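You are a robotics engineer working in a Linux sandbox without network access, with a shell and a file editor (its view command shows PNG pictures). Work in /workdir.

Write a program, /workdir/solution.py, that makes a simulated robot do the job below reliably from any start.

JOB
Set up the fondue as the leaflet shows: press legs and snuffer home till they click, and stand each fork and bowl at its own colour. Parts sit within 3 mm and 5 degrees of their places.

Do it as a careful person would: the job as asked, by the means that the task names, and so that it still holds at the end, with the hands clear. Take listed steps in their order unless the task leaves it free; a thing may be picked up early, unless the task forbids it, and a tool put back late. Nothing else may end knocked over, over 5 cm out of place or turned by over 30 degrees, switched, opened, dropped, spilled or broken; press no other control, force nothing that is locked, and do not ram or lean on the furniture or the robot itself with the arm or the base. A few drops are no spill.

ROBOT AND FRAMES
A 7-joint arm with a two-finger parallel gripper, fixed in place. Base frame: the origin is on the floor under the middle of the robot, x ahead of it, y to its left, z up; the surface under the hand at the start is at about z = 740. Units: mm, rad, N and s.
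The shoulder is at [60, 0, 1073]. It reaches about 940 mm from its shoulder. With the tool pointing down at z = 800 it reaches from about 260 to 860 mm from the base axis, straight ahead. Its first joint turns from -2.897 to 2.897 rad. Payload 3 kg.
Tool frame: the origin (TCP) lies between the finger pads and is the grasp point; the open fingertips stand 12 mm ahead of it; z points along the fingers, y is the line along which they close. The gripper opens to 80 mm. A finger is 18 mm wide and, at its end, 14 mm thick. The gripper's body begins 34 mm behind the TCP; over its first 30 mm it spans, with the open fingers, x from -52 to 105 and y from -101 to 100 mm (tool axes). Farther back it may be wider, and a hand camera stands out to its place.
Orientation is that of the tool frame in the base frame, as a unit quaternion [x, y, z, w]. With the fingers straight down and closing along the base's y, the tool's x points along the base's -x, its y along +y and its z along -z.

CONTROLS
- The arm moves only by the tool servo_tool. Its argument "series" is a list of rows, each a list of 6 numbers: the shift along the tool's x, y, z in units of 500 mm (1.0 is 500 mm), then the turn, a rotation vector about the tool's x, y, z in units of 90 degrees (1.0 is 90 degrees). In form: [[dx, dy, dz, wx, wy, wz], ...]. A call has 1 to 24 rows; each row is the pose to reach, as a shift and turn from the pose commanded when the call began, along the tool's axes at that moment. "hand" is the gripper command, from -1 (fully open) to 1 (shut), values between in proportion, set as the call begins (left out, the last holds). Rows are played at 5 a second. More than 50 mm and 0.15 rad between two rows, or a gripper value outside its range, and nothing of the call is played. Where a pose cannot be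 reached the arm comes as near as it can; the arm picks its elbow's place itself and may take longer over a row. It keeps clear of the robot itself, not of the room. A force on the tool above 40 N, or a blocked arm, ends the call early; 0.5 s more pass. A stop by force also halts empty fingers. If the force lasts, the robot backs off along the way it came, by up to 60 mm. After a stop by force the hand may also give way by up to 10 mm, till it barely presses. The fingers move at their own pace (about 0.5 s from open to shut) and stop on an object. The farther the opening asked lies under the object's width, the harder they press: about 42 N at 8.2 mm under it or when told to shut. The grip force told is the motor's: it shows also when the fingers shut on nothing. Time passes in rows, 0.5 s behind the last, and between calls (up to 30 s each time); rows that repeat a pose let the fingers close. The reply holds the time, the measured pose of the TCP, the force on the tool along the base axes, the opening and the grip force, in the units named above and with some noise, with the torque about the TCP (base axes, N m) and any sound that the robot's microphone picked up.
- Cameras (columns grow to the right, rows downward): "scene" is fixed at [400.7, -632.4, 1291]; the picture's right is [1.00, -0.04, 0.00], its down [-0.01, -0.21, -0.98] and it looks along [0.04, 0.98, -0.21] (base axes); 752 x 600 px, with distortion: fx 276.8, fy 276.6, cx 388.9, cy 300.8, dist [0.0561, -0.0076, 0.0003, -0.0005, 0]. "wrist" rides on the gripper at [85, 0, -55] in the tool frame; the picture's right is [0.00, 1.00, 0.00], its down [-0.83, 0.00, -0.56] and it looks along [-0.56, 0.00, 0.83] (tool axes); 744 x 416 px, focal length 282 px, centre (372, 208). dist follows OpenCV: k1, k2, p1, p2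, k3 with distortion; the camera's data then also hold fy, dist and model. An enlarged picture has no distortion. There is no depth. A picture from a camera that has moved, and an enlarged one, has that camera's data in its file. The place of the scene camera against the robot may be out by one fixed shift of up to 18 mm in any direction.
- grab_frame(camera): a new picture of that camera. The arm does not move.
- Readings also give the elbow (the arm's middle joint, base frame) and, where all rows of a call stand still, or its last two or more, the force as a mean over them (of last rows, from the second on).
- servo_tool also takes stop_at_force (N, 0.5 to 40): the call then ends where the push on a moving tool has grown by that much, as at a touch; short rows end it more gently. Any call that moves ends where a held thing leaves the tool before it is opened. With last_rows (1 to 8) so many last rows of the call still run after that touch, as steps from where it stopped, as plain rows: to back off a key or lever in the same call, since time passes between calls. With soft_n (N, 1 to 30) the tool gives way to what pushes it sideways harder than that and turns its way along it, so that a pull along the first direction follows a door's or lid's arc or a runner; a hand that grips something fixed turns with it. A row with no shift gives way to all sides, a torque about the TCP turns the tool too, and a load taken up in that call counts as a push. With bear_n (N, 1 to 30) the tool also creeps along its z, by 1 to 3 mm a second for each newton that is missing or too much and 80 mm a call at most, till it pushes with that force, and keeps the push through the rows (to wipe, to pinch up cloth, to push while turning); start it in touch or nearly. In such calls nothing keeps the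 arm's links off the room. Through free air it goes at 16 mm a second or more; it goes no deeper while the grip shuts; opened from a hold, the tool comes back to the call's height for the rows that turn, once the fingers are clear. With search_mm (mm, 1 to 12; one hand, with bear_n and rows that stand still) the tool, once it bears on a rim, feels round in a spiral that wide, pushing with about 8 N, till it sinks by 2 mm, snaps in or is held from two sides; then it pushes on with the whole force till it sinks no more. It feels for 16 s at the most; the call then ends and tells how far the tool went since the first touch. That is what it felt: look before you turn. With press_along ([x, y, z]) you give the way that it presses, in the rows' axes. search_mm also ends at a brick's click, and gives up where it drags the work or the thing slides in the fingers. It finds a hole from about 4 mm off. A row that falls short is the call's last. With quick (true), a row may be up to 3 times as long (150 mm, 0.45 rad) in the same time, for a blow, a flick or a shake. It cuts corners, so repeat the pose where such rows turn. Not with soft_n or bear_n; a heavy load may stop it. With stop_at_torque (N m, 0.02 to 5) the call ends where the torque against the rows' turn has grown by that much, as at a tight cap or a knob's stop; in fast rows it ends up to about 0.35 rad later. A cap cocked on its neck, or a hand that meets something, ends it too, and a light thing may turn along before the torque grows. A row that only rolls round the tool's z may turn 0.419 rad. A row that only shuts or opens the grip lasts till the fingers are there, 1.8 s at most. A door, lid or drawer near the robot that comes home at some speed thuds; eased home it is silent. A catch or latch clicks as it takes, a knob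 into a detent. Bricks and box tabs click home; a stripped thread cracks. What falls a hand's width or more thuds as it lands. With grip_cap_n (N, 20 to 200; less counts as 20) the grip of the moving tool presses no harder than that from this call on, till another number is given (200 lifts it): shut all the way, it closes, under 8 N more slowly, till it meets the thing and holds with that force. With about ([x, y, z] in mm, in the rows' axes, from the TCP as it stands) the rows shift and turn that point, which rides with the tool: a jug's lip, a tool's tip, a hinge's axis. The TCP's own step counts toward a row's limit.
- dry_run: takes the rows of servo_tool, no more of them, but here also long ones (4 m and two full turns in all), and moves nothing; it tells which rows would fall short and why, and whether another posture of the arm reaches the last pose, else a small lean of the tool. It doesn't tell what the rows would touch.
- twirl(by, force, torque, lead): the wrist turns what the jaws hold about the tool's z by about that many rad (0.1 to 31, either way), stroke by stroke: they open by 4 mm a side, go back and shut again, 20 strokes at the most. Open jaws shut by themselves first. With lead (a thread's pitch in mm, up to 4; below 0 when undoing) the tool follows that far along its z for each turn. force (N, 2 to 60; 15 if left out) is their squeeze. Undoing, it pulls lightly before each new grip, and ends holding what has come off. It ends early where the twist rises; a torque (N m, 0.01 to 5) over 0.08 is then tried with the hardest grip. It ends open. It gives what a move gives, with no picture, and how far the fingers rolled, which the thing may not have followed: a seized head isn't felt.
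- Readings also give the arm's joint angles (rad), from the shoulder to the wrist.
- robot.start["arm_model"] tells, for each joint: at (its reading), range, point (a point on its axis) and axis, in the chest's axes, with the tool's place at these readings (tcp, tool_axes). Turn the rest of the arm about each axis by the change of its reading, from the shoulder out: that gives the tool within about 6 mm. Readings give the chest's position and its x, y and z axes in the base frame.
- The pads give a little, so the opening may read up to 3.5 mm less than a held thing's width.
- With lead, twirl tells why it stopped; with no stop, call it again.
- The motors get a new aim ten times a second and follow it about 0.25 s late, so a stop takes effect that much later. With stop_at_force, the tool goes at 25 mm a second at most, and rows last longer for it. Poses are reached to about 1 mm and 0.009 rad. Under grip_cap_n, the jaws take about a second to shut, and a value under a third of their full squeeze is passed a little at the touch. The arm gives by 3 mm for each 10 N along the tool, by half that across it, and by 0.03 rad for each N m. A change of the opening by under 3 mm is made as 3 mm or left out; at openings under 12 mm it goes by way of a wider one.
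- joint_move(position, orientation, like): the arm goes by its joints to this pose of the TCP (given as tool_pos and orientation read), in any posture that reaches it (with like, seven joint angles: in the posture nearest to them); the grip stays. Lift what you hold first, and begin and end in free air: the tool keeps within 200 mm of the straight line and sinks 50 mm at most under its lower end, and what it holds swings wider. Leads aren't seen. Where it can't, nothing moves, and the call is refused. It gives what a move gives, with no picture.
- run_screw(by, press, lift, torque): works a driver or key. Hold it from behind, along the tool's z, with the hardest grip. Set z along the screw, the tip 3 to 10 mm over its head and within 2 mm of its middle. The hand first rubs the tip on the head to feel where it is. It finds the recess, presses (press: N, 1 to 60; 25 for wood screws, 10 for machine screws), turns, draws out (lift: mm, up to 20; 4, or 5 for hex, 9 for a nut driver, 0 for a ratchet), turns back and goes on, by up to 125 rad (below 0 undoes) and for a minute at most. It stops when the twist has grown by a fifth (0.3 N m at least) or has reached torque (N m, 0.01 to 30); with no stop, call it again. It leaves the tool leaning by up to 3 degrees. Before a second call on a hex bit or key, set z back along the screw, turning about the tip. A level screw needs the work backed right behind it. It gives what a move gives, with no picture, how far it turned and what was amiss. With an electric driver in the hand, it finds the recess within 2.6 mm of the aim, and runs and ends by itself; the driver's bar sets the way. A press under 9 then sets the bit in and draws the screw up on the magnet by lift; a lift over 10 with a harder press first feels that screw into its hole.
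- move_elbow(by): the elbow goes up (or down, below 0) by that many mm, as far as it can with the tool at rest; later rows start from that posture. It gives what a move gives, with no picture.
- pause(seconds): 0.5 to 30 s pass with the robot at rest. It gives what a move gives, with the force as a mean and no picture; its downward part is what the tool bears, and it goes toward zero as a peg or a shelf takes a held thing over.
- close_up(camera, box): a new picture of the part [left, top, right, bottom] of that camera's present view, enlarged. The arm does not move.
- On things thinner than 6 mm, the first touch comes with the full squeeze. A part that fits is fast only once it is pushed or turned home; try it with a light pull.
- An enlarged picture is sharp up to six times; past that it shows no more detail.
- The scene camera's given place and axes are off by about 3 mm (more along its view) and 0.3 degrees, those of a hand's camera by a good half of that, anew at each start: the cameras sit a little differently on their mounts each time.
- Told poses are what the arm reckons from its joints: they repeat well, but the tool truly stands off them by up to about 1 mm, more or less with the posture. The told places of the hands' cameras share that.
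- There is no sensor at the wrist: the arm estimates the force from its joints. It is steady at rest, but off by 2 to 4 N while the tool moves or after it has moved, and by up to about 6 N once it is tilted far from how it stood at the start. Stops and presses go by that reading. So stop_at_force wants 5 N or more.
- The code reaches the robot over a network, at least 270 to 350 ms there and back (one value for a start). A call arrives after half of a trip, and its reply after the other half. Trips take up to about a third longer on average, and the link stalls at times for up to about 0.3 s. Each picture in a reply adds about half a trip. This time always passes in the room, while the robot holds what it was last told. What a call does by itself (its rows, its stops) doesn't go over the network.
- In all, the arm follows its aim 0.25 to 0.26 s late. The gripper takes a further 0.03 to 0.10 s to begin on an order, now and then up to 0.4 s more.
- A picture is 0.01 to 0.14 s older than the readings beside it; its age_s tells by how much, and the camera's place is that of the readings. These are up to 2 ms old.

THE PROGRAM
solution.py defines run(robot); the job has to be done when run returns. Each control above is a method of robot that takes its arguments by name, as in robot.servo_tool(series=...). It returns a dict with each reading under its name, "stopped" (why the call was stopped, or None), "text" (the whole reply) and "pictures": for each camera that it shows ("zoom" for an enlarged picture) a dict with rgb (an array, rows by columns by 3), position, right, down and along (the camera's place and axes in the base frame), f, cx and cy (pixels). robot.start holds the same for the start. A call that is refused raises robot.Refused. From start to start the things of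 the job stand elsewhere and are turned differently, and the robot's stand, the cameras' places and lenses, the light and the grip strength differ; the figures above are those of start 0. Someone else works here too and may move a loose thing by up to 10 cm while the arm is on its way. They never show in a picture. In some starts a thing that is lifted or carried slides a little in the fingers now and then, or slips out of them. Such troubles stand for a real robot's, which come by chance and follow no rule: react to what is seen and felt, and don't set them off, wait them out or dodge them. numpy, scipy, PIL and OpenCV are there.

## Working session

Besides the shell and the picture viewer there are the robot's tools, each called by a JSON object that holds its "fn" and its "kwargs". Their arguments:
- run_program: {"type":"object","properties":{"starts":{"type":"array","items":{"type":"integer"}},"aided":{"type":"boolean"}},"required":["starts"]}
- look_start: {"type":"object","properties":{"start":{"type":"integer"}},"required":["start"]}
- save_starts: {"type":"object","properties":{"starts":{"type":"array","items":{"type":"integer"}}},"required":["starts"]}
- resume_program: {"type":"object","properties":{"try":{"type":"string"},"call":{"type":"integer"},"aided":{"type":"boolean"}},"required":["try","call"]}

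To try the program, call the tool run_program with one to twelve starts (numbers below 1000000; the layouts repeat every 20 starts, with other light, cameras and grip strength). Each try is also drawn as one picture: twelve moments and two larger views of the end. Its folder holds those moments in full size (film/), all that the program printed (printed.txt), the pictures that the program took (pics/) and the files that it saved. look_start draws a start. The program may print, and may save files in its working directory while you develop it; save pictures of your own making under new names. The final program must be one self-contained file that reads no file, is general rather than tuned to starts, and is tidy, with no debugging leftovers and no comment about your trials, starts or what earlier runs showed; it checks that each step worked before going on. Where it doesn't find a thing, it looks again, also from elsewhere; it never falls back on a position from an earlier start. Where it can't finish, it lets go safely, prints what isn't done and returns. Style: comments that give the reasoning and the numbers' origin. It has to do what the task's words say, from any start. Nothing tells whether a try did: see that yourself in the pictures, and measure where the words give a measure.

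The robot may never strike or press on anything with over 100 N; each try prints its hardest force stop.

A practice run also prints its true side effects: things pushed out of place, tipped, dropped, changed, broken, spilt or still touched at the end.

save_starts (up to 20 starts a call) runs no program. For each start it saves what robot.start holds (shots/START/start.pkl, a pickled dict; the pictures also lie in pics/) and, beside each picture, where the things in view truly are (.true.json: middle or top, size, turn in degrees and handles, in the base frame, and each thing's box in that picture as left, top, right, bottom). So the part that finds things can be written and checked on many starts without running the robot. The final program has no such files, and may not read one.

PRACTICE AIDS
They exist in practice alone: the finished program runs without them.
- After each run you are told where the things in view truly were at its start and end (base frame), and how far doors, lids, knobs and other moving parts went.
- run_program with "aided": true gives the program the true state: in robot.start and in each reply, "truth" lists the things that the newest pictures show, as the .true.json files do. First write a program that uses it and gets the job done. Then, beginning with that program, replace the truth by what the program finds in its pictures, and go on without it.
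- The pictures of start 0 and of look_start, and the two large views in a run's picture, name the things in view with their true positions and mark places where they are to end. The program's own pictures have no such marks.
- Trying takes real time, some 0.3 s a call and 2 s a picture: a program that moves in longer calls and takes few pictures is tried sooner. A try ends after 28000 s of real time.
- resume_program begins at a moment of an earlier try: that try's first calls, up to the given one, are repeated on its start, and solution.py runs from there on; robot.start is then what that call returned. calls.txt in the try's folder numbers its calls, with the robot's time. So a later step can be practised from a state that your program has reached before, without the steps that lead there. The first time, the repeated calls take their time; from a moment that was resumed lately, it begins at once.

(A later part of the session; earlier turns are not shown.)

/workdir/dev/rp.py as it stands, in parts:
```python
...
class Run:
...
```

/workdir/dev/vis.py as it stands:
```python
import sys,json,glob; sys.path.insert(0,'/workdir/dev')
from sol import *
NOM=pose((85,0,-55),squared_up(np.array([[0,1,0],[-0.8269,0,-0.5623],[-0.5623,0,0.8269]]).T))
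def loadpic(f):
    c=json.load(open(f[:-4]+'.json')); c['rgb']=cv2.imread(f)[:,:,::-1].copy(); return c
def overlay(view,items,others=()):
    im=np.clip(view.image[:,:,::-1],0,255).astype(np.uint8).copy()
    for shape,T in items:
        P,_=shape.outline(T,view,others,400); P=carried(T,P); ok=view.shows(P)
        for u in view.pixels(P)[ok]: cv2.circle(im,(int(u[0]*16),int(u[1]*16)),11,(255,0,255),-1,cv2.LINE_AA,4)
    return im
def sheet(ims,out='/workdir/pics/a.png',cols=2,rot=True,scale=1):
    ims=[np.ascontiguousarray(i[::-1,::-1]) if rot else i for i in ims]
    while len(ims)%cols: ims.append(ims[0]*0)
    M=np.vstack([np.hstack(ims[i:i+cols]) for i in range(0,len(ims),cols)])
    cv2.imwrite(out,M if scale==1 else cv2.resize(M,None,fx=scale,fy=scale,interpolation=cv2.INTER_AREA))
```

```bash
cd /workdir && cat src/a_shapes.py; cat dev/hook.py; cat dev/build.sh; cat dev/resume.py; cat dev/rp.py; cat dev/ed.py
```

```text
"""Sets up the fondue set as its leaflet shows.

The leaflet's order is: board (it lies ready), burner, snuffer, four legs, ring, pot, six forks,
three bowls. Every part goes through the same cycle: find it, plan a grasp and a low carry, take
it, see how it sits in the fingers, bring it over its seat, feel it home, let go, and look whether
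it sits right. A part that slips out or sits wrong is found again and goes through the cycle anew.

Things are found by laying their known outlines over the edges in the wrist camera's pictures.
Poses are 4 x 4 matrices in the base frame; lengths are mm, angles rad, forces N.
"""
from collections import namedtuple
from contextlib import suppress
from copy import copy

import cv2
import numpy as np
from numpy.linalg import inv, norm
from scipy.optimize import least_squares, linear_sum_assignment
from scipy.spatial.transform import Rotation

DEG = np.pi / 180
UP = np.array([0.0, 0.0, 1.0])


# ---------------------------------------------------------------------------------------------
# Poses
# ---------------------------------------------------------------------------------------------

def pose(place=(0, 0, 0), axes=np.eye(3)):
    T = np.eye(4)
    T[:3, :3], T[:3, 3] = axes, place
    return T


def turn(vector):
    return cv2.Rodrigues(np.array(vector, float))[0]


def spin(angle, place=(0, 0, 0)):
    return pose(place, turn(UP * angle))


def turn_vector(axes):
    return Rotation.from_matrix(axes).as_rotvec()


def squared_up(axes):
    u, _, v = np.linalg.svd(axes)
    return u @ v


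def carried(T, points):
    """The points moved by a pose, or by each of a stack of poses."""
    place = T[:3, 3] if T.ndim == 2 else T[:, None, :3, 3]
    return np.asarray(points, float) @ np.swapaxes(T[..., :3, :3], -1, -2) + place


def stacked(places, turn_vectors=None):
    T = np.tile(np.eye(4), (len(places), 1, 1))
    T[:, :3, 3] = places
    if turn_vectors is not None:
        T[:, :3, :3] = Rotation.from_rotvec(turn_vectors).as_matrix()
    return T


def shifted(T, by):
    return pose(T[:3, 3] + by, T[:3, :3])


def at_height(T, z):
    return shifted(T, UP * (z - T[2, 3]))


def unit(v):
    return v / (norm(v, axis=-1, keepdims=True) + 1e-12)


def heading(angle):
    return np.array([np.cos(angle), np.sin(angle), 0.0])


def bearing(v):
    return np.arctan2(v[1], v[0])


def wrapped(angle, period=2 * np.pi):
    return (angle + period / 2) % period - period / 2


def lean(T):
    """Angle between the pose's z axis and the vertical."""
    return np.arccos(np.clip(T[2, 2], -1, 1))


def lying(angle, z):
    """The pose at height z whose z axis is level and points to the bearing `angle`."""
    return pose(UP * z, np.c_[heading(angle + np.pi / 2), UP, heading(angle)])


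def upright(T):
    """The pose turned by the least angle that makes its z axis vertical."""
    return pose(T[:3, 3], turn(unit(np.cross(T[:3, 2], UP)) * lean(T)) @ T[:3, :3])


def apart(A, B):
    """Distance and angle between two poses."""
    return norm(A[:3, 3] - B[:3, 3]), norm(turn_vector(A[:3, :3].T @ B[:3, :3]))


def subdivided(way, mm, rad):
    """The poses after way[0] along straight moves through way, at most mm and rad apart."""
    out = []
    for A, B in zip(way, way[1:]):
        move, roll = B[:3, 3] - A[:3, 3], turn_vector(A[:3, :3].T @ B[:3, :3])
        n = max(1, int(np.ceil(max(norm(move) / mm, norm(roll) / rad))))
        out += [pose(A[:3, 3] + move * i / n, A[:3, :3] @ turn(roll * i / n))
                for i in range(1, n + 1)]
    return out


def tool_pose(place, facing, tilt=0.0):
    """The tool with its camera looking towards the bearing `facing`, and the fingers tilted that
    way from straight down. A positive tilt thus brings the camera low, a negative one high."""
    z = heading(facing) * np.sin(tilt) - UP * np.cos(tilt)
    x = -heading(facing) * np.cos(tilt) - UP * np.sin(tilt)
    return pose(place, np.c_[x, np.cross(z, x), z])


# ---------------------------------------------------------------------------------------------
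# The set's parts. All sizes were triangulated from enlarged pictures (to about 0.2 mm). A part's
# origin is the middle of its foot and its z points up, as it stands in the finished set.
# ---------------------------------------------------------------------------------------------

def circle(x, y, z, r, n):
    """Points, and the steps from each to the next."""
    a = np.arange(n) * 2 * np.pi / n
    return (np.c_[x + r * np.cos(a), y + r * np.sin(a), np.full(n, z)],
            np.c_[-np.sin(a), np.cos(a), np.zeros(n)] * 2 * np.pi * r / n)


def segment(a, b, step=0.7):
    a, b = np.array(a, float), np.array(b, float)
    n = int(np.ceil(norm(b - a) / step))
    return a + (b - a) * ((np.arange(n) + 0.5) / n)[:, None], np.tile((b - a) / n, (n, 1))


def convex_chunks(x, y, z0, z1, r, bore):
    """The corners of convex pieces of a cylinder: sectors of a wide ring, else short lengths."""
    if bore > 20:
        corners = np.array([circle(x, y, z, radius, 24)[0] for z in (z0, z1)
                            for radius in (bore, r)])
        return [corners[:, [i - 1, i]].reshape(-1, 3) for i in range(24)]
    cuts = [circle(x, y, z, r, 24)[0] for z in np.linspace(z0, z1, 2 + int((z1 - z0) / 25))]
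    return [np.vstack(pair) for pair in zip(cuts, cuts[1:])]


class Shape:
    """solids: cylinders (x, y, z0, z1, radius, bore), which hide and are in the way;
    sides: those stretches (x, y, z0, z1, radius) whose flanks show as two straight edges;
    rims: circles (x, y, z, radius) and lines: pairs of points that show as edges;
    paint: (colour, points) that tell the part from others of its size;
    halo: points beside the paint, from which it stands out."""

    def __init__(self, solids, rims, sides=(), lines=(), paint=None, halo=()):
        self.solids, self.sides, self.halo = np.array(solids, float), sides, halo
        self.colour, self.spots = (paint[0], np.array(paint[1], float)) if paint else (None, None)
        edges = [circle(*rim, int(9 * rim[3])) for rim in rims]
        edges += [segment(*line) for line in lines]
        self.points, self.steps = (np.vstack(e) for e in zip(*edges))
        self.height = self.solids[:, 3].max()
        self.middle = UP * self.height / 2
        self.probe = self.spots[0] if paint else self.middle  # the point that searches go by
        self.hull = np.vstack([circle(x, y, z, r, int(np.clip(r / 2, 6, 36)))[0]
                               for x, y, z0, z1, r, _ in self.solids
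                               for z in np.linspace(z0, z1, 2 + int((z1 - z0) / 12))])
        self.chunks = [chunk for solid in self.solids for chunk in convex_chunks(*solid)]

    def holds(self, points, slack):
        """Which points (part frame) lie within one of the solids, each grown by slack."""
        x, y, z0, z1, r, bore = self.solids.T[:, :, None]
        out = np.hypot(points[:, 0] - x, points[:, 1] - y)
        return ((abs(2 * points[:, 2] - z0 - z1) < z1 - z0 + 2 * slack)
                & (out < r + slack) & (out > bore - slack)).any(0)

    def hides(self, points, eye, slack):
        """Which points (part frame) lie behind one of the solids, each shrunk by slack."""
        x, y, z0, z1, r, bore = self.solids.T[:, :, None]
        ray = eye - points
        rise = np.where(abs(ray[:, 2]) < 1e-6, 1e-6, ray[:, 2])
        a, b = (z0 + slack - points[:, 2]) / rise, (z1 - slack - points[:, 2]) / rise
        t0, t1 = np.maximum(np.minimum(a, b), 0), np.minimum(np.maximum(a, b), 1)
        px, py = points[:, 0] - x, points[:, 1] - y
        nearest = -(px * ray[:, 0] + py * ray[:, 1]) / (ray[:, 0] ** 2 + ray[:, 1] ** 2 + 1e-9)
        d0, d1, least = (np.hypot(px + t * ray[:, 0], py + t * ray[:, 1])
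                         for t in (t0, t1, np.clip(nearest, t0, t1)))
        return ((t0 < t1) & (least < r - slack) & (np.maximum(d0, d1) > bore + slack)).any(0)

    def outline(self, T, view, others=(), most=1500):
        """Points and directions (part frame) of the edges that the view sees of the part at T,
        evenly spread over the picture and 2 pixels apart at the least."""
        eye = carried(inv(T), view.eye)
        edges = [(self.points, self.steps)]
        for x, y, z0, z1, r in self.sides:
            to_eye = eye[:2] - (x, y)
            if norm(to_eye) > 1.5 * r:
                for side in (-1, 1):
                    at = r * heading(bearing(to_eye) + side * np.arccos(r / norm(to_eye)))
                    edges.append(segment(at + (x, y, z0), at + (x, y, z1)))
        points, steps = (np.vstack(e) for e in zip(*edges))
        rays = points - eye
        along = np.cumsum(view.f * norm(np.cross(steps, rays), axis=1) / (rays ** 2).sum(1))
        keep = np.unique(along // max(2, along[-1] / most), return_index=True)[1]
        points, steps = points[keep], steps[keep]
        seen = ~self.hides(points, eye, 0.45)
        for other in others:
            into = inv(other.pose)
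            seen &= ~other.shape.hides(carried(into @ T, points), carried(into, view.eye), -0.8)
        return points[seen], steps[seen]


# The table's height as the task gives it. Above it: the faces that things stand on, the trays'
# rims, and the tallest of the trays' fittings (the legs' cups).
TABLE = 740.0
TRAY, RAILS, DECK, RIMS, CLUTTER = 4.0, 12.0, 20.0, 15.0, 30.0

# Places on the board. Its y points to the fork tubes, its x along the pot's handles.
SOCKETS = [62 * heading(a * DEG) for a in (135, 45, 225, 315)]
TUBES = [118 * heading((35 + 22 * i) * DEG) for i in range(6)]
COASTERS = [106 * heading(a * DEG) for a in (310, 270, 230)]
FORK_COLOURS = ("white", "purple", "yellow", "green", "blue", "red")
BOWL_COLOURS = ("green", "yellow", "red")

BOARD = Shape(
    solids=[(0, 0, 0, DECK, 140, -9)]
    + [(x, y, DECK, 29, 11.1, 4.6) for x, y, _ in SOCKETS]
    + [(x, y, DECK, 26, 32.1, 30.3) for x, y, _ in [(0, 0, 0), *COASTERS]]
    + [(x, y, DECK, 75, 8.5, 6.0) for x, y, _ in TUBES],
    rims=[(x, y, 28.9, r) for x, y, _ in SOCKETS for r in (11.1, 4.65)]
    + [(x, y, 25.8, r) for x, y, _ in [(0, 0, 0), *COASTERS] for r in (32.1, 30.3)]
    + [(x, y, 75, r) for x, y, _ in TUBES for r in (8.5, 6.0)],
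    sides=[(x, y, 25, 73, 8.5) for x, y, _ in TUBES])
BOARD_EDGE = Shape(solids=[(0, 0, 0, DECK, 140, -9)], rims=[(0, 0, DECK, 139.5), (0, 0, 26, 31.2)])

BURNER = Shape(
    solids=[(0, 0, 0, 26, 28, -9), (0, 0, 26, 34, 23.5, -9), (0, 0, 34, 35, 22.5, -9)],
    rims=[(0, 0, 35, 20), (0, 0, 34.9, 22.5), (0, 0, 25.9, 28), (0, 0, 0.3, 27.8)],
    sides=[(0, 0, 3, 25, 28)],
    paint=("blue", [(0, 0, 35), *circle(0, 0, 35, 14, 8)[0]]))

SNUFFER = Shape(
    solids=[(0, 0, 0, 12, 28, -9), (0, 0, 12, 26, 8, -9), (0, 0, 26, 27, 7, -9)],
    rims=[(0, 0, 11.9, 28), (0, 0, 0, 28), (0, 0, 26.9, 7)],
    sides=[(0, 0, 1, 11, 28), (0, 0, 13, 25, 8)],
    paint=("dark", [(0, 0, 27), *circle(0, 0, 12, 20, 8)[0]]))

LEG = Shape(
    solids=[(0, 0, 0, 8, 3.5, -9), (0, 0, 8, 76, 6.5, -9), (0, 0, 76, 84, 3.5, -9)],
    rims=[(0, 0, 84, 2.7), (0, 0, 75.6, 6.3), (0, 0, 8.2, 6.4), (0, 0, 0.5, 3.1)],
    sides=[(0, 0, 1, 8, 3.5), (0, 0, 9, 75, 6.5), (0, 0, 76.5, 83, 3.5)])
CUP = Shape(solids=[(0, 0, 0, 25.5, 14, 7)], rims=[(0, 0, 25.5, 14)])
LEG_IN_CUP = Shape(
    solids=[*CUP.solids, *LEG.solids],
    rims=[(0, 0, 84, 2.5), (0, 0, 75.6, 6.3), (0, 0, 25.5, 13.8), (0, 0, 25.5, 7.6), (0, 0, 0, 14)],
    sides=[(0, 0, 2, 24, 13.8), (0, 0, 27, 75, 6.5), (0, 0, 76.5, 83, 3.5)])

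RING = Shape(
    solids=[(0, 0, 0, 9, 73, 51)],
    rims=[(0, 0, 8.9, 73), (0, 0, 8.9, 52.5), (0, 0, 0, 73), (0, 0, 0, 51)]
    + [(x, y, 8.9, 4.1) for x, y, _ in SOCKETS] * 2,
    paint=("dark", circle(0, 0, 9, 63, 12)[0]))

POT = Shape(
    solids=[(0, 0, 0, 6, 50, -9), (0, 0, 6, 9, 62.6, -9), (0, 0, 9, 75, 66, 62.6)]
    + [(x, y, 58, 63, 11, -9) for x in (-77, 77) for y in (-8, 8)],
    rims=[(0, 0, 75, 66), (0, 0, 75, 62.6)],
    lines=[((88 * x, -18, z), (88 * x, 18, z)) for x in (-1, 1) for z in (58, 63)]
    + [((67 * x, y, z), (88 * x, y, z)) for x in (-1, 1) for y in (-18, 18) for z in (58, 63)])


def bowl_shape(colour):
    return Shape(solids=[(0, 0, 0, 36, 28, -9)], rims=[(0, 0, 36, 28), (0, 0, 35.9, 24.9)],
                 sides=[(0, 0, 3, 34, 28)],
                 paint=(colour, [(0, 0, 32), *circle(0, 0, 32, 15, 6)[0],
                                 *circle(0, 0, 36, 26.5, 8)[0]]))


def fork_shape(colour, lies=False):
    """The origin is between the tines' points; the tines spread along x. The halo tells a fork
    that lies flat from a tray's rim."""
    halo = [(x * s, 0, z) for s in (-1, 1) for x, z in (
        (6, 118), (6, 123), (10, 145), (10, 165), (10, 185), (2, 217), (2, 220))]
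    return Shape(
        solids=[(0, 0, 0, 130, 2.15, -9), (0, 0, 130, 210, 6, -9)],
        rims=[(0, 0, 210, 4.6), (0, 0, 208.6, 6), (0, 0, 131.4, 6)],
        sides=[(0, 0, 32, 128, 2.15), (0, 0, 132, 170, 6), (0, 0, 170, 208, 6)],
        lines=[((3.0 * s, 0, 0), (3.5 * s, 0, 22)) for s in (-1, 1)],
        paint=(colour, [(0, 0, z) for z in (170, 138, 149, 160, 180, 191, 202)]),
        halo=halo if lies else ())


# The hand's camera looks along a held fork, whose near end fills the picture. But the far end
# says where the tines are, so its edges are counted several times.
HELD_FORK = Shape(
    solids=fork_shape("white").solids,
    rims=[(0, 0, 210, 4.6), (0, 0, 208.6, 6)] + [(0, 0, 131.4, 6)] * 3,
    sides=[(0, 0, 32, 128, 2.15)] * 2)


class Thing:
    """A shape and where it is believed to be (None while that isn't known)."""

    def __init__(self, name, shape, T=None):
        self.name, self.shape, self.pose = name, shape, T

    @property
    def middle(self):
        return carried(self.pose, self.shape.middle)

    @property
    def hull(self):
        return carried(self.pose, self.shape.hull)


# ======================= DEV HOOK (never part of the final program) =======================
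import pickle as _pk, time as _tm, functools as _ft, traceback as _tb
_T0=_tm.time(); _S={'n':0,'job':None,'views':0,'truth':{}, 'log':[]}
def _b(T):
    j=_S['job']
    if T is None: return 'None'
    B=j.board.pose if j.board.pose is not None else np.eye(4); L=inv(B)@T
    return '(%.1f %.1f %.1f lean %.1f yaw %.0f)'%(*L[:3,3],lean(L)/DEG,bearing(L[:3,0])/DEG)
def _p(*a): print('[%d %.0fs]'%(_S['n'],_tm.time()-_T0),*a,flush=True)
class _Rec:
    def __init__(s,r): s.r=r; s.start=r.start; s.Refused=r.Refused; _S['log'].append(('start',{},s.slim(r.start)))
    def slim(s,d):
        d=dict(d)
        if 'pictures' in d: d['pictures']={k:dict(v,rgb=cv2.imencode('.png',np.asarray(v['rgb']))[1]) for k,v in d['pictures'].items() if k!='scene'}
        return d
    def __getattr__(s,k):
        def f(**kw):
            _S['n']+=1
            try: d=getattr(s.r,k)(**kw)
            except s.Refused as e:
                _S['log'].append((k,kw,{})); _p('   REFUSED',k,e,{a:np.round(b,2).tolist() for a,b in kw.items() if a in('position','like')},'from',_S['job'].arm.joints); raise
            _S['log'].append((k,kw,s.slim(d)))
            if d.get('truth'): _S['truth']=d['truth']
            heard=[l for l in d['text'].split('\n') if l.startswith('heard')]
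            if d.get('stopped') or heard: _p('   ',k,'STOP',(d.get('stopped') or '')[:75],heard,'z',d['tool_pos'][2],'gap',d['finger_gap'])
            return d
        return f
def _wrap(cls,name,after=None,before=None):
    g=getattr(cls,name) if cls else globals()[name]
    @_ft.wraps(g)
    def f(*a,**k):
        if before: before(*a,**k)
        t=_tm.time()
        try: r=g(*a,**k)
        except Mishap as m:
            if not getattr(m,'told',0): _p('MISHAP in',name,m); m.told=1
            raise
        if after: after(r,_tm.time()-t,*a,**k)
        return r
    if cls: setattr(cls,name,f)
    else: globals()[name]=f
def _draw(view,shape,T,others=(),col=(255,0,255)):
    if not hasattr(view,'dbg'): return
    P,_=shape.outline(T,view,others,400); P=carried(T,P)
    if len(P):
        for u in view.pixels(P)[view.shows(P)]: cv2.circle(view.dbg,(int(u[0]*16),int(u[1]*16)),12,col,-1,cv2.LINE_AA,4)
    cv2.imwrite('ov%03d.jpg'%view.n,view.dbg[::-1,::-1])
def _view(r,t,arm,*a,**k):
    r.n=_S['n']; r.dbg=np.clip(r.image[:,:,::-1],0,255).astype(np.uint8).copy(); cv2.imwrite('ov%03d.jpg'%r.n,r.dbg[::-1,::-1])
def _refined(r,t,sc,views,thing,T,spread,shape=None,*a,**k):
    if _S.get('quiet'): return
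    _p('   see',thing.name,'v%d'%getattr(views[-1],'n',-1),_b(r[0]),'score %.2f'%r[1],'moved',(r[0][:3,3]-T[:3,3]).round(1)); _draw(views[-1],shape or thing.shape,r[0],sc.things(thing))
def _cand(r,t,sc,view,part,*a):
    _S['quiet']=0; _p('   cand',part.name,'v%d %.1fs'%(view.n,t),' | '.join('%s %.2f'%(_b(T),v) for T,v in r[:3]))
    if r: _draw(view,part.shape,r[0][0])
def _held(r,t,job,view,part,*a):
    D=job.held@inv(_S['h0']); _p('   held',part.name,'v%d'%view.n,'shift',D[:3,3].round(1),'turn',(turn_vector(D[:3,:3])/DEG).round(1),'score %.2f'%score(view,part.in_hand,view.tool@job.held,job.scene.things(part)),_b(part.pose)); _draw(view,part.shape,view.tool@job.held,col=(0,255,0))
def _plan(r,t,job,part,*a,**k):
    if not r.grip: return _p('PLAN',part.name,_b(part.pose),'NONE %.1fs'%t)
    _p('PLAN',part.name,_b(part.pose),'%.1fs cost %.2f grip %.2f'%(t,r.cost,r.grip.cost),'pick',_b(part.pose@r.tool),'end',_b(r.way[-1]),'n',len(r.way))
_wrap(Arm,'view',_view); _wrap(Scene,'refined',_refined); _wrap(Scene,'candidates',_cand,lambda *a:_S.update(quiet=1))
_wrap(Job,'see_held',_held,lambda job,*a:_S.update(h0=job.held.copy())); _wrap(Job,'plan',_plan)
_wrap(Job,'__init__',before=lambda j,r:_S.update(job=j))
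_wrap(Job,'study_board',lambda r,t,j:_p('BOARD',j.board.pose[:3,3].round(1),'%.2f'%(bearing(j.board.pose[:3,0])/DEG),'mount',(inv(j.arm.told_mount)@j.arm.mount)[:3,3].round(2),turn_vector((inv(j.arm.told_mount)@j.arm.mount)[:3,:3]).round(4),[p.name for p in j.scene.parts[8:]]))
_wrap(Job,'survey',lambda r,t,j:_p('SURVEY missing',[p.name for p in j.scene.parts if p.pose is None]))
_wrap(Job,'take',lambda r,t,j,p,*a:_p('  took gap',j.arm.gap,'held',(j.held@a[0].tool)[:3,3].round(1)))
_wrap(Job,'align',lambda r,t,j,p,*a:_p('  aligned off',((j.arm.tool@j.held)[:3,3]-j.scene.seat(p)[:3,3]).round(1),'lean %.1f'%(lean(j.arm.tool@j.held)/DEG)))
_wrap(Job,'put',lambda r,t,j,p,*a:_p('  put off',((j.arm.tool@j.held)[:3,3]-j.scene.seat(p)[:3,3]).round(1)))
_wrap(Job,'sits',lambda r,t,j,p,*a:_p('  SITS',p.name,r,'off',(p.middle-carried(j.scene.seat(p),p.shape.middle)).round(1) if p.pose is not None else None))
def _pl(r,t,j,p,goal):
    T=j.arm.tool@j.held; _p('  plumb %.0fs tip'%t,(T[:3,3]-j.scene.seat(p)[:3,3]).round(1),'across/along',((j.arm.tool[:3,:3].T@(T[:3,2]-UP))[1:]/DEG).round(2))
_wrap(Job,'plumb',_pl)
_wrap(Job,'seen_at_seat',lambda r,t,j,p,v:_p('  at seat',r,'off',(p.middle-carried(j.scene.seat(p),p.shape.middle)).round(1),'across/along',((j.arm.tool[:3,:3].T@(p.pose[:3,2]-UP))[1:]/DEG).round(2)))
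_wrap(Arm,'reaches',lambda r,t,a,w:r or _p('   DRY',_S['log'][-1][2]['text']))
_wrap(Arm,'jump',lambda r,t,a,T,q:_p('   jump err',abs(a.joints-q).max().round(2)))
for _n in ('bring','let_go','ascend','relay','look_at','go','find','hunt'): _wrap(Job,_n)
_run=run
def _resume(robot):
    import base64
    st=_pk.loads(base64.b64decode(RESUME['start'])); st['pictures']={k:dict(v,rgb=np.zeros((416,744,3),np.uint8)) for k,v in st['pictures'].items()}
    now=robot.start; rec=_Rec(robot); rec.start=st; _S['log'][0]=('start',{},rec.slim(st))
    j=Job(rec); j.arm.read(dict(now,stopped=None)); j.arm.aim=j.arm.tool; j.arm.clicks=0
    j.board.pose=np.array(RESUME['B']); j.arm.mount=np.array(RESUME['mount'])
    _p('BOARD',j.board.pose[:3,3].round(1),'%.2f'%(bearing(j.board.pose[:3,0])/DEG),'mount',(inv(j.arm.told_mount)@j.arm.mount)[:3,3].round(2),turn_vector((inv(j.arm.told_mount)@j.arm.mount)[:3,:3]).round(4))
    j.scene.parts=make_parts(j.board,list(zip(FORK_COLOURS,TUBES)),list(zip(BOWL_COLOURS,COASTERS)))
    for p in j.scene.parts[:RESUME['done']]: p.pose=j.scene.seat(p); p.done=True; p.untouched=False
    j.survey()
    if 'SCRIPT' in globals(): SCRIPT(j)
    else: j.finish()
def run(robot):
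    try:
        if globals().get('RESUME'): _resume(robot)
        elif globals().get('ONLY_SURVEY'):
            j=Job(_Rec(robot)); j.find_board(); j.study_board(); j.survey()
        else: _run(_Rec(robot))
    except Exception: print(_tb.format_exc())
    finally:
        _pk.dump(_S['log'],open('log.pkl','wb')); _p('END cpu %.0f'%_tm.process_time())
#!/bin/bash
# build.sh [dev]: concatenates src/*.py; with "dev" the recorder is appended
cd /workdir; cat src/*.py > dev/sol.py; cp dev/sol.py solution.py
if [ "$1" = dev ]; then cat dev/hook.py >> solution.py; fi
python3 -m py_compile solution.py && wc -l solution.py
"""resume.py RUN DONE [script.py]: builds a dev solution that goes on from a resumed moment of RUN with DONE parts in place"""
from rp import *
import base64,os
r=Run(int(sys.argv[1])); os.system('/workdir/dev/build.sh dev')
st=dict(r.log[0][2]); st['pictures']={k:dict(v,rgb=None) for k,v in st['pictures'].items()}
with open('/workdir/solution.py','a') as f:
    f.write('\nRESUME=%r\n'%dict(start=base64.b64encode(pickle.dumps(st)),B=r.B.tolist(),mount=r.mount.tolist(),done=int(sys.argv[2])))
    if len(sys.argv)>3: f.write(open(sys.argv[3]).read())
"""offline access to a run's log"""
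from vis import *
import pickle,time
np.set_printoptions(precision=2,suppress=True,linewidth=200)
class Run:
    def __init__(s,name):
        s.dir=glob.glob('/workdir/runs/%03d_*'%name)[0] if isinstance(name,int) else name
        s.log=pickle.load(open(s.dir+'/log.pkl','rb'))
        class R: start=s.full(0)
        s.job=Job(R()); s.told=s.job.arm.told_mount
        import re
        m=re.search(r'BOARD \[(.*?)\] (\S+) mount \[(.*?)\] \[(.*?)\]',open(s.dir+'/printed.txt').read())
        f=lambda x:np.array(x.split(),float)
        s.B=spin(float(m[2])*DEG,f(m[1])); s.iB=inv(s.B); s.mount=s.told@pose(f(m[3]),turn(f(m[4])))
        s.job.board.pose=s.B; s.job.arm.mount=s.mount; s.scene=s.job.scene
        s.scene.parts=s.P=make_parts(s.job.board,list(zip(FORK_COLOURS,TUBES)),list(zip(BOWL_COLOURS,COASTERS)))
    def full(s,n):
        d=dict(s.log[n][2]); d['pictures']={k:dict(v,rgb=cv2.imdecode(v['rgb'],1)) for k,v in d.get('pictures',{}).items()}; return d
    def view(s,n):
        d=s.full(n); gap=[x[2]['finger_gap'] for x in s.log[:n+1] if 'finger_gap' in x[2]][-1]
        return View(d['pictures'].get('zoom') or d['pictures']['wrist'],s.told,s.mount,gap)
    def b(s,T):
        L=s.iB@T; return '(%.1f %.1f %.1f lean %.1f yaw %.1f)'%(*L[:3,3],lean(L)/DEG,bearing(L[:3,0])/DEG)
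def sub(f,a,b,n=1):
    f='/workdir/'+f; s=open(f).read(); assert a in s,(f,a); open(f,'w').write(s.replace(a,b) if n==0 else s.replace(a,b,n))
def between(f,a,b,new):
    f='/workdir/'+f; s=open(f).read(); i=s.index(a); j=s.index(b,i+1) if b else len(s); open(f,'w').write(s[:i]+new+s[j:])
A,B,C,D,E,F=['src/%s.py'%n for n in ('a_shapes','b_vision','c_planning','d_arm','e_scene','f_job')]; H='dev/hook.py'
```

```bash
cd /workdir && ls runs | tail -12; grep -vE '   (see|cand) ' runs/019*/printed.txt | sed -n 1,60p | cut -c1-200; dev/x <<'E'
from rp import *
for n in (17,18):
    r=Run(n)
    t=[x[2]['truth'] for x in r.log if x[2].get('truth')]
    print(n,len(t))
    if t:
        for x in t[-1]:
            if 'fork' in str(x): print(x); break
E
```

```text
008_start9
009_start13
010_start13
011_start3
012_start3
013_start3
014_start3
015_start3
016_start3
017_start3
018_start3
019_start3
[0 1s] BOARD [467.3 325.7 740.4] -44.84 mount [-0.75  0.54 -3.24] [-0.0002 -0.001  -0.    ]
[7 43s] SURVEY missing []
[7 43s] PLAN pot (259.9 67.5 3.9 lean 0.0 yaw -0) 0.5s cost 0.95 grip 0.00 pick (259.6 3.5 71.9 lean 177.0 yaw 180) end (-0.0 -63.9 200.0 lean 177.0 yaw 180) n 2
[15 64s]   took gap 2.9 held [0.2 0.  1. ]
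[19 79s]    held pot v19 shift [-0.  -1.1  0.3] turn [ 0.   0.2 -0.2] score 0.81 (-0.6 -0.6 116.8 lean 0.3 yaw 0)
[22 87s]    held pot v22 shift [ 0.  -0.1 -0. ] turn [-0.1  0.2 -0.1] score 0.80 (2.6 1.0 116.2 lean 0.4 yaw 0)
[25 94s]   aligned off [-0.5 -0.3 16.1] lean 0.5
[26 100s]     servo_tool STOP stopped in row 11: the force on the tool changed by as much as was asked; t [] z 909.6 gap 2.9
[26 100s]   put off [-0.3 -0.4  0.3]
[30 107s]   at seat True off [ 1.3 -0.5 -0.1] across/along [0.02 0.  ]
[30 107s]   SITS pot True off [ 1.3 -0.5 -0.1]
[30 117s] PLAN white fork (-275.0 80.3 23.9 lean 89.9 yaw 2) 9.2s cost 9.76 grip 0.25 pick (-270.3 -93.7 26.4 lean 160.1 yaw -88) end (98.4 68.7 321.5 lean 110.0 yaw -150) n 2
[33 133s]    jump err 0.07
[41 149s]   took gap 10.4 held [-0.7 -0.   0.3]
[45 178s]    held white fork v45 shift [-0.5 -0.2 -0.1] turn [ 0.5 -0.8 -0.3] score 0.75 (99.2 69.0 85.1 lean 0.8 yaw -59)
[48 186s]   aligned off [ 0.2  0.  65.1] lean 0.4
[50 204s]     servo_tool STOP stopped in row 12: the force on the tool changed by as much as was asked; t [] z 934.7 gap 10.8
[50 204s]   put off [-0.2 -0.  -0.6]
[59 228s]    held white fork v59 shift [ 0. -0.  0.] turn [-0.3 -0.2  0.1] score 0.69 (98.0 69.0 21.3 lean 0.4 yaw -59)
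[61 236s]    held white fork v61 shift [ 0.  0. -0.] turn [ 0.6 -0.  -0.2] score 0.68 (97.8 69.0 21.2 lean 0.1 yaw -58)
[61 236s]   plumb 32s tip [ 0.5 -0.1  1. ] across/along [ 0.07 -0.06]
[64 244s]   at seat True off [ 8.5 -3.4 -0.5] across/along [ 1.95 -5.48]
white fork: the arm fell 11 mm short
[68 251s] PLAN white fork (97.6 62.8 20.1 lean 6.2 yaw -58) 0.9s cost 1.16 grip 0.25 pick (111.8 77.8 192.9 lean 104.3 yaw -166) end (98.5 68.4 261.0 lean 110.0 yaw -158) n 2
[80 274s]   took gap 10.8 held [-1.1  0.  -1.6]
[81 279s] MISHAP in bring the arm fell 10 mm short
white fork: the arm fell 10 mm short
[84 289s]     servo_tool STOP stopped in row 7: the force on the tool changed by as much as was asked; th [] z 988.5 gap 10.8
[87 302s]     servo_tool STOP  ['heard: thud'] z 1058.1 gap 17.6
[88 305s] PLAN white fork (100.6 62.7 75.0 lean 6.2 yaw -58) 1.3s cost 1.44 grip 0.25 pick (114.1 77.4 247.9 lean 106.6 yaw 157) end (98.6 67.4 262.9 lean 110.0 yaw 172) n 2
[93 311s] MISHAP in take it is not where it was
white fork: it is not where it was
[96 315s] MISHAP in look_at there is no place to look from
Traceback (most recent call last):
  File "solution.py", line 1799, in run
    if globals().get('RESUME'): _resume(robot)
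                                ~~~~~~~^^^^^^^
  File "solution.py", line 1796, in _resume
    else: j.finish()
          ~~~~~~~~^^
  File "solution.py", line 1686, in finish
    part.done = self.install(part)
                ~~~~~~~~~~~~^^^^^^
  File "solution.py", line 1638, in install
    if not self.find(part):
           ~~~~~~~~~^^^^^^
  File "solution.py", line 1741, in f
    try: r=g(*a,**k)
           ~^^^^^^^^
  File "solution.py", line 1361, in find
    self.hunt([part], centre, reach, True, 2)
    ~~~~~~~~~^^^^^^^^^^^^^^^^^^^^^^^^^^^^^^^^
  File "solution.py", line 1741, in f
    try: r=g(*a,**k)
           ~^^^^^^^^
  File "solution.py", line 1329, in hunt
    self.look_at(centre, 1.5 * reach, facing)
    ~~~~~~~~~~~~^^^^^^^^^^^^^^^^^^^^^^^^^^^^^
  File "solution.py", line 1741, in f
    try: r=g(*a,**k)
17 41
{'name': 'fondue fork', 'centre': [144.0, 606.0, 764.0], 'size': [12.0, 12.0, 210.0], 'yaw': -43.0, 'tilt': 90, 'foot_top_z': [758.0, 770.0]}
18 169
{'name': 'fondue fork', 'centre': [449.0, 440.0, 865.0], 'size': [12.0, 12.0, 210.0], 'yaw': 36.0, 'tilt': 0, 'foot_top_z': [760.0, 970.0]}
```

```bash
cd /workdir && cat dev/p2.py; grep -vE '   (see|cand) ' runs/018*/printed.txt | cut -c1-200 | sed -n 8,110p
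```

```text
from vis import *
from kin import layout
import time,sys
def setup(s):
    st,b,yaw,th=layout(s)
    class R: start=st; Refused=KeyError
    j=Job(R()); B=j.board.pose=spin(yaw,b+[0,0,740]); iB=inv(B)
    j.scene.parts=P=make_parts(j.board,list(zip(FORK_COLOURS,TUBES)),list(zip(BOWL_COLOURS,COASTERS)))
    g=lambda n:[carried(iB,t['centre']) for t in th if t['name'].endswith(n)]
    at=lambda p,z:B@pose((p[0],p[1],z))
    P[0].pose=at(g('burner')[0],4);P[1].pose=at(g('snuffer')[0],4);P[6].pose=at(g('ring')[0],12);P[7].pose=at(g('pot')[0],4)
    j.scene.floor_spots=[P[k].pose for k in (0,1,7)]
    l=g('burner')[0]
    for p,T in zip(P[2:6],sorted([at(l+(x,y,0),4) for x in(-22,22) for y in(175,235)],key=lambda T:norm(T[:2,3]))): p.pose=T; j.scene.fittings.append(Thing('cup',CUP,T))
    for p,c in zip(P[8:14],sorted({tuple(x.round()) for x in g('fork')},reverse=True)): p.pose=B@shifted(lying(-90*DEG,24),(c[0],c[1]+105,0))
    for p,c in zip(P[14:],sorted({tuple(x.round()) for x in g('bowl')},key=lambda c:-c[1])): p.pose=at(c,4)
    a=j.arm; a.least=9; a.jumps=0; a.low=9999
    def move(way,pace=0,**k):
        for T in subdivided([a.aim,*way],25,0.1):
            q,sl=j.chain.follow(a.joints[None],[a.aim,T],a.rel); a.joints=q[0]; a.aim=a.tool=T; a.least=min(a.least,sl[0])
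    def jump(T,q): a.low=min(a.low,a.aim[2,3]); a.joints=q; a.aim=a.tool=T; a.jumps+=1
    a.move=move; a.jump=jump; a.reaches=lambda w:True
    return j
def tl(T): return '%4.0f/%3.0f'%(bearing(-T[:3,0] if abs(T[2,0])<.8 else T[:3,2]*-T[2,0])/DEG,np.degrees(np.arcsin(-T[2,0])))
def why(j):
    np.set_printoptions(precision=2,suppress=True,linewidth=200)
    rel=j.scene.relief(); here=j.arm.aim; q=j.arm.joints[None]; ch=j.chain; iB=inv(j.board.pose); print(tl(iB@here),q)
    for T in subdivided([here,*rel.travel(here,j.staging(here))],25,0.1):
        b=q
        for _ in range(3): q,miss,links=ch.step(q,T)
        print('    ',(iB@T)[:3,3].round(),q[0],'miss %.1f'%miss[0],'dq %.2f'%abs(q-b).max(),'sl %.2f'%ch.slack(q,miss,links,rel)[0],'elbow',links[0,0].round(),rel.depth(links[:,1:],LINK_RADIUS)[0].round())
    sys.exit()
if __name__=='__main__':
  for s in map(int,sys.argv[1:]):
    j=setup(s); a=j.arm; iB=inv(j.board.pose); print('== layout',s,j.board.pose[:2,3])
    a.rel=j.scene.relief()
    for tgt in ((0,0,30),(-310,-20,30),(310,-20,30)): j.look_at(carried(j.board.pose,tgt),330)
    import os
    if os.environ.get('ORDER'): j.scene.parts[14:]=[j.scene.parts[14+int(k)] for k in os.environ['ORDER']]
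    for p in j.scene.parts[:int(os.environ.get('FROM',0))]: p.pose=j.scene.seat(p); p.done=True
    for p in j.scene.parts[int(os.environ.get('FROM',0)):]:
      for leg in range(2):
        t=time.time(); rl=''
        try:
            pl=j.plan(p,j.scene.seat(p))
            r=j.relay(p,pl.cost-3) if pl.cost>AWKWARD else None
            if r: pl=r; rl='RELAY'
            if not pl.grip: raise Mishap('no plan')
            t=time.time()-t; a.rel=j.scene.relief(p); a.least=9; a.jumps=0; a.low=9999
            j.go(shifted(pl.pick,UP*HOVER),course(pl)); s0=a.least; a.least=9
        except Mishap as m: print(p.name,'FAIL',m,flush=True); why(j); p.pose=j.scene.seat(p); break
        p.pose=pl.place@inv(pl.tool)
        a.move([*course(pl),shifted(pl.place,UP*leave(p,pl.grip))]); j.way_back=pl.way[::-1]
        print('%-12s %4.1fs cost %4.1f grip %.1f %s >%s z %4.0f n %2d slack %.2f %.2f jumps %d %s tight %s %s %s'%(p.name,t,pl.cost,pl.grip.cost,tl(iB@pl.pick),tl(iB@pl.place),pl.way[0][2,3],len(pl.way),s0,a.least,a.jumps,'LOW %d'%a.low if a.low<1100 else '',a.rel.tightness(pl.pick[None],pl.grip.opening),a.rel.tightness(pl.place[None],pl.grip.width+8),rl),flush=True)
        if not rl: break
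    a.rel=j.scene.relief()
    try: j.look_at(j.board.middle+UP*60,300,bearing(j.board.pose[:3,1])); print('review at',(iB@a.aim)[:3,3].round(),tl(iB@a.aim))
    except Mishap as m: print('review FAIL',m); why(j)
[20 92s] EXP white fork free 0 u [-0.97  0.25 -0.  ] seat [585.  304.1 760.2]
[20 92s]     in tip [-0.23 -0.84  4.49] axis [0.47 0.17] F [1.2, -0.1, -0.9]
[21 93s]     corr tip [0.24 0.02 3.17] axis [-0.11  0.15] F [1.0, 0.1, -0.6]
[22 95s]     corr tip [0.21 0.   3.07] axis [-0.13 -0.01] F [0.9, -0.7, 0.0]
[23 97s]     corr tip [0.19 0.02 2.87] axis [-0.06 -0.18] F [0.9, -0.6, 0.1]
[24 99s]     corr tip [0.19 0.02 2.87] axis [-0.06 -0.18] F [1.0, -0.6, 0.1]
[25 104s]     servo_tool STOP stopped in row 7: the force on the tool changed by as much as was asked; th [] z 934.2 gap 10.4
[25 104s]     floor tip [ 0.11  0.2  -0.63] axis [-0.13 -0.01] F [0.9, -1.3, 0.3]
[26 106s]     unload tip [ 1.03 -0.1  -0.13] axis [-0.14 -0.08] F [0.5, 0.3, -0.3]
[27 108s]    held white fork v27 shift [ 0. -0. -0.] turn [-0.7 -0.1  0.3] score 0.69 (98.2 68.8 20.4 lean 0.2 yaw -61)
[27 108s]     seen tip [ 1.4  -0.27 -0.1 ] axis [-0.26 -0.02] F None
[29 112s] TRUTH opened [([586.0, 303.0, 865.0], 0)]
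[32 117s] TRUTH risen [([586.0, 303.0, 865.0], 0)]
[32 118s] PLAN purple fork (-308.6 76.8 24.0 lean 89.9 yaw 2) 1.0s cost 7.58 grip 0.25 pick (-302.6 -97.1 26.2 lean 160.1 yaw -88) end (62.4 99.7 261.0 lean 110.0 yaw -23) n 2
[40 133s]   took gap 10.4 held [ 0.   0.  -0.5]
[43 146s]    held purple fork v43 shift [-1.1 -0.2  0.6] turn [ 0.5 -0.9  0. ] score 0.68 (61.8 99.7 86.0 lean 1.0 yaw 68)
[46 151s]    held purple fork v46 shift [ 0.1  0.  -0.1] turn [-0.3  0.   0. ] score 0.71 (64.6 98.8 85.6 lean 0.2 yaw 68)
[46 151s]   aligned off [-0.1  0.2 65.3] lean 0.2
[47 156s] EXP purple fork wall 3.2 u [ 0.38 -0.93 -0.  ] seat [583.3 348.1 759.9]
[47 156s]     in tip [0.24 0.04 4.2 ] axis [-0.22 -0.02] F [2.8, 0.6, -0.2]
[48 158s]     corr tip [ 1.04 -0.04  2.9 ] axis [-0.09  0.  ] F [1.9, -0.8, -0.4]
[49 161s]     wall tip [ 0.78 -2.5   2.4 ] axis [ 0.03 -0.11] F [1.7, 1.3, 1.0]
[50 165s]     servo_tool STOP stopped in row 7: the force on the tool changed by as much as was asked; th [] z 933.8 gap 10.8
[50 165s]     floor tip [ 1.74 -4.18 -1.08] axis [-0.12  0.41] F [2.0, 0.6, 1.6]
[51 167s]     unload tip [ 1.44 -4.18  0.12] axis [-0.12  0.41] F [1.4, 0.0, 0.3]
[52 169s]    held purple fork v52 shift [-0.1 -0.   0.1] turn [-1.2 -1.1  0.4] score 0.71 (65.9 98.8 20.3 lean 0.7 yaw 66)
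[52 169s]     seen tip [ 0.26 -1.13  0.  ] axis [ 0.27 -0.6 ] F None
[54 172s] TRUTH opened [([585.0, 344.0, 865.0], 2), ([586.0, 303.0, 865.0], 0)]
[57 176s] TRUTH risen [([585.0, 344.0, 865.0], 2), ([586.0, 303.0, 865.0], 0)]
[57 177s] PLAN yellow fork (-339.0 77.7 24.8 lean 89.9 yaw 2) 0.9s cost 7.47 grip 0.25 pick (-333.3 -96.2 27.0 lean 160.1 yaw -88) end (20.5 116.1 261.0 lean 110.0 yaw -8) n 2
[65 192s]   took gap 10.8 held [0.7 0.  0.4]
[68 204s]    held yellow fork v68 shift [-0.7 -0.2 -0.2] turn [ 0.3 -1.  -0.1] score 0.76 (19.9 115.7 87.4 lean 1.1 yaw 82)
[69 206s]   aligned off [-0.1  0.1 64.4] lean 0.1
[70 211s] EXP yellow fork free 0 u [ 0.61 -0.8  -0.  ] seat [566.1 389.7 759.8]
[70 211s]     in tip [0.01 0.25 3.76] axis [-0.06 -0.19] F [-0.7, 1.5, 0.9]
[71 212s]     corr tip [0.01 0.05 3.46] axis [-0.06 -0.19] F [-1.0, 0.9, 1.7]
[72 213s]     corr tip [-0.11 -0.56  2.37] axis [0.01 0.31] F [0.2, 0.7, 0.5]
[73 215s]     corr tip [-0.09  0.55  4.16] axis [-0.06 -0.19] F [1.0, 0.6, -0.4]
[74 216s]     corr tip [ 0.69 -0.96  2.07] axis [0.01 0.31] F [0.6, -0.1, -0.7]
[75 219s]     servo_tool STOP stopped in row 5: the force on the tool changed by as much as was asked; th [] z 933.3 gap 10.8
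[75 219s]     floor tip [ 0.69 -0.96 -0.53] axis [0.01 0.31] F [0.0, -0.7, 1.8]
[76 221s]     unload tip [ 0.99 -0.66  0.07] axis [0.01 0.31] F [0.3, 0.0, 0.3]
[77 223s]    held yellow fork v77 shift [-0.1  0.   0.1] turn [-0.2 -0.4  0. ] score 0.73 (23.1 115.9 20.3 lean 0.2 yaw 82)
[77 223s]     seen tip [ 0.16  0.16 -0.04] axis [0.28 0.02] F None
[79 227s] TRUTH opened [([560.0, 395.0, 864.0], 6), ([585.0, 344.0, 865.0], 2), ([586.0, 303.0, 865.0], 0)]
[82 231s] TRUTH risen [([560.0, 396.0, 864.0], 6), ([585.0, 344.0, 865.0], 2), ([586.0, 303.0, 865.0], 0)]
[82 233s] PLAN green fork (-370.6 76.1 24.6 lean 89.7 yaw 2) 1.4s cost 7.46 grip 0.25 pick (-364.3 -97.8 27.5 lean 160.3 yaw -88) end (-24.5 116.1 261.0 lean 110.0 yaw -8) n 2
[90 247s]   took gap 10.8 held [0.7 0.  0.6]
[93 258s]    held green fork v93 shift [-1.3 -0.2 -0. ] turn [ 0.3 -1.  -0.3] score 0.76 (-25.8 115.8 86.2 lean 1.4 yaw 83)
[95 262s]    held green fork v95 shift [-0.  0.  0.] turn [-0.1 -0.2 -0. ] score 0.77 (-22.8 115.8 85.2 lean 0.3 yaw 83)
[95 262s]   aligned off [-0.4  0.1 64.8] lean 0.2
[96 267s] EXP green fork free 0 u [ 0.61 -0.79 -0.  ] seat [534.3 421.6 759.8]
[96 267s]     in tip [-0.39 -0.51  4.11] axis [ 0.08 -0.13] F [-0.4, 0.8, 0.6]
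[97 268s]     corr tip [-0.84  1.19  3.21] axis [ 0.2  -0.26] F [-1.3, -0.7, 0.4]
[98 271s]     corr tip [0.38 0.58 2.93] axis [-0.27 -0.06] F [-1.3, 0.3, 0.8]
[99 273s]     corr tip [ 0.94 -0.35  3.22] axis [-0.09 -0.12] F [-1.2, 0.4, 0.5]
[100 276s]     corr tip [-1.46 -0.28  3.23] axis [0.34 0.39] F [0.0, 0.4, 0.3]
[101 279s]     servo_tool STOP stopped in row 7: the force on the tool changed by as much as was asked; th [] z 933.5 gap 10.8
[101 279s]     floor tip [-1.19 -0.17 -1.08] axis [0.18 0.28] F [0.9, 0.4, 0.7]
[102 281s]     unload tip [-1.19 -0.17  0.02] axis [0.18 0.28] F [0.7, 0.7, -0.5]
[103 283s]    held green fork v103 shift [ 0.1 -0.  -0.1] turn [-0.5 -0.2  0.2] score 0.77 (-23.2 115.7 20.6 lean 0.2 yaw 83)
[103 283s]     seen tip [-1.62  0.5   0.14] axis [0.31 0.07] F None
[105 287s] TRUTH opened [([535.0, 422.0, 865.0], 1), ([560.0, 396.0, 864.0], 6), ([585.0, 344.0, 865.0], 2), ([586.0, 303.0, 865.0], 0)]
[108 293s] TRUTH risen [([533.0, 422.0, 865.0], 0), ([560.0, 396.0, 864.0], 6), ([585.0, 344.0, 865.0], 2), ([586.0, 303.0, 865.0], 0)]
[108 294s] PLAN blue fork (-402.0 75.1 24.6 lean 89.9 yaw 2) 1.5s cost 7.40 grip 0.25 pick (-395.2 -98.8 27.0 lean 160.1 yaw -88) end (-66.1 99.7 261.0 lean 110.0 yaw -23) n 2
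[116 309s]   took gap 10.8 held [0.2 0.  0.7]
[119 321s]    held blue fork v119 shift [-0.9 -0.2 -0.2] turn [-0.1 -0.8 -0.3] score 0.80 (-66.2 98.8 86.8 lean 0.9 yaw 67)
[121 325s]   aligned off [ 0.2  0.  65.8] lean 0.4
[122 330s] EXP blue fork wall -3.2 u [ 0.38 -0.93 -0.  ] seat [492.8 439.4 760.2]
[122 330s]     in tip [-0.56 -0.48  3.33] axis [-0.27 -0.07] F [-0.1, 1.2, 0.9]
[123 332s]     corr tip [-0.42  0.31  2.52] axis [ 0.18 -0.1 ] F [-0.2, -1.0, 0.7]
[124 334s]     corr tip [-0.72  0.61  3.82] axis [ 0.18 -0.1 ] F [-0.5, -0.8, 0.1]
[125 337s]     corr tip [ 0.46 -0.15  2.53] axis [-0.3  -0.08] F [-0.3, 0.9, -0.4]
[126 338s]     corr tip [ 0.96 -0.85  3.35] axis [-0.08  0.38] F [0.3, 0.0, 0.4]
[127 342s]     wall tip [-0.07  0.24  3.27] axis [-0.07  0.68] F [0.1, -2.5, 0.3]
[128 348s]     servo_tool STOP stopped in row 8: the force on the tool changed by as much as was asked; th [] z 933.8 gap 10.8
[128 348s]     floor tip [ 0.    0.99 -1.25] axis [-0.15  0.43] F [0.1, -1.0, 1.2]
[129 350s]     unload tip [-0.5   1.41 -0.55] axis [-0.02  0.46] F [0.0, -1.6, 0.4]
[130 353s]    held blue fork v130 shift [-0. -0.  0.] turn [-0.5  0.   0.2] score 0.79 (-64.9 100.1 19.8 lean 0.4 yaw 67)
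[130 353s]     seen tip [-0.44  1.36 -0.6 ] axis [-0.04  0.47] F None
[132 358s] TRUTH opened [([490.0, 446.0, 865.0], 6), ([534.0, 422.0, 865.0], 0), ([560.0, 396.0, 864.0], 6), ([585.0, 344.0, 865.0], 2), ([586.0, 303.0, 865.0], 0)]
[135 362s] TRUTH risen [([489.0, 446.0, 865.0], 6), ([534.0, 422.0, 865.0], 0), ([560.0, 396.0, 864.0], 6), ([585.0, 344.0, 865.0], 2), ([586.0, 303.0, 865.0], 0)]
[135 364s] PLAN red fork (-432.5 74.0 24.4 lean 89.9 yaw 2) 1.3s cost 2.39 grip 0.25 pick (-426.6 -99.9 26.6 lean 155.2 yaw -82) end (-98.6 67.4 261.0 lean 110.0 yaw 8) n 2
[143 378s]   took gap 10.8 held [0.4 0.  0.8]
[146 390s]    held red fork v146 shift [-0.9 -0.2 -0. ] turn [-0.3 -0.1  0.3] score 0.70 (-96.7 66.1 86.8 lean 0.4 yaw 82)
[147 392s]   aligned off [-0.2  0.2 65.1] lean 0.5
[148 397s] EXP red fork free 0 u [ 0.79 -0.61 -0.  ] seat [447.7 440.2 759.8]
[148 397s]     in tip [-0.1  -0.21  3.76] axis [0.46 0.05] F [-0.2, 2.4, -0.1]
[149 398s]     corr tip [ 0.45 -0.03  2.87] axis [0.04 0.12] F [-0.4, 0.4, 0.9]
[150 399s]     corr tip [-0.55  0.07  2.97] axis [0.04 0.12] F [0.4, 0.4, 0.2]
[151 401s]     corr tip [-0.17  0.5   2.97] axis [-0.14 -0.34] F [0.2, 0.6, 2.3]
[152 402s]     corr tip [0.85 0.16 2.98] axis [-0.05  0.12] F [-0.3, -0.1, 2.2]
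[153 406s]     servo_tool STOP stopped in row 8: the force on the tool changed by as much as was asked; th [] z 933.8 gap 10.8
[153 406s]     floor tip [ 1.02  0.08 -0.72] axis [-0.04  0.15] F [0.7, 0.5, 2.7]
[154 408s]     unload tip [ 0.85 -0.04  0.28] axis [-0.05  0.12] F [0.6, -0.3, 0.4]
[155 410s]    held red fork v155 shift [-0.  0.  0.] turn [ 0.8 -0.1 -0.3] score 0.69 (-95.1 68.4 20.7 lean 0.1 yaw 83)
[155 410s]     seen tip [0.66 0.05 0.21] axis [0.02 0.09] F None
[157 415s] TRUTH opened [([449.0, 440.0, 865.0], 0), ([489.0, 446.0, 865.0], 6), ([534.0, 422.0, 865.0], 0), ([560.0, 396.0, 864.0], 6), ([585.0, 344.0, 865.0], 2), ([586.0, 303.0, 865.0], 0)]
[160 418s] TRUTH risen [([449.0, 440.0, 865.0], 0), ([489.0, 446.0, 865.0], 6), ([534.0, 422.0, 865.0], 0), ([560.0, 396.0, 864.0], 6), ([585.0, 344.0, 865.0], 2), ([586.0, 303.0, 865.0], 0)]
[163 424s] TRUTH end [([449.0, 440.0, 865.0], 0), ([489.0, 446.0, 865.0], 6), ([534.0, 422.0, 865.0], 0), ([560.0, 396.0, 864.0], 6), ([585.0, 344.0, 865.0], 2), ([586.0, 303.0, 865.0], 0)]
[165 444s] TRUTH end [([449.0, 440.0, 865.0], 0), ([489.0, 446.0, 865.0], 6), ([534.0, 422.0, 865.0], 0), ([560.0, 396.0, 864.0], 6), ([585.0, 344.0, 865.0], 2), ([586.0, 303.0, 865.0], 0)]
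[167 463s] TRUTH end [([449.0, 440.0, 865.0], 0), ([489.0, 446.0, 865.0], 6), ([534.0, 422.0, 865.0], 0), ([560.0, 396.0, 864.0], 6), ([585.0, 344.0, 865.0], 2), ([586.0, 303.0, 865.0], 0)]
[169 482s] TRUTH end [([449.0, 440.0, 865.0], 0), ([489.0, 446.0, 865.0], 6), ([534.0, 422.0, 865.0], 0), ([560.0, 396.0, 864.0], 6), ([585.0, 344.0, 865.0], 2), ([586.0, 303.0, 865.0], 0)]
```

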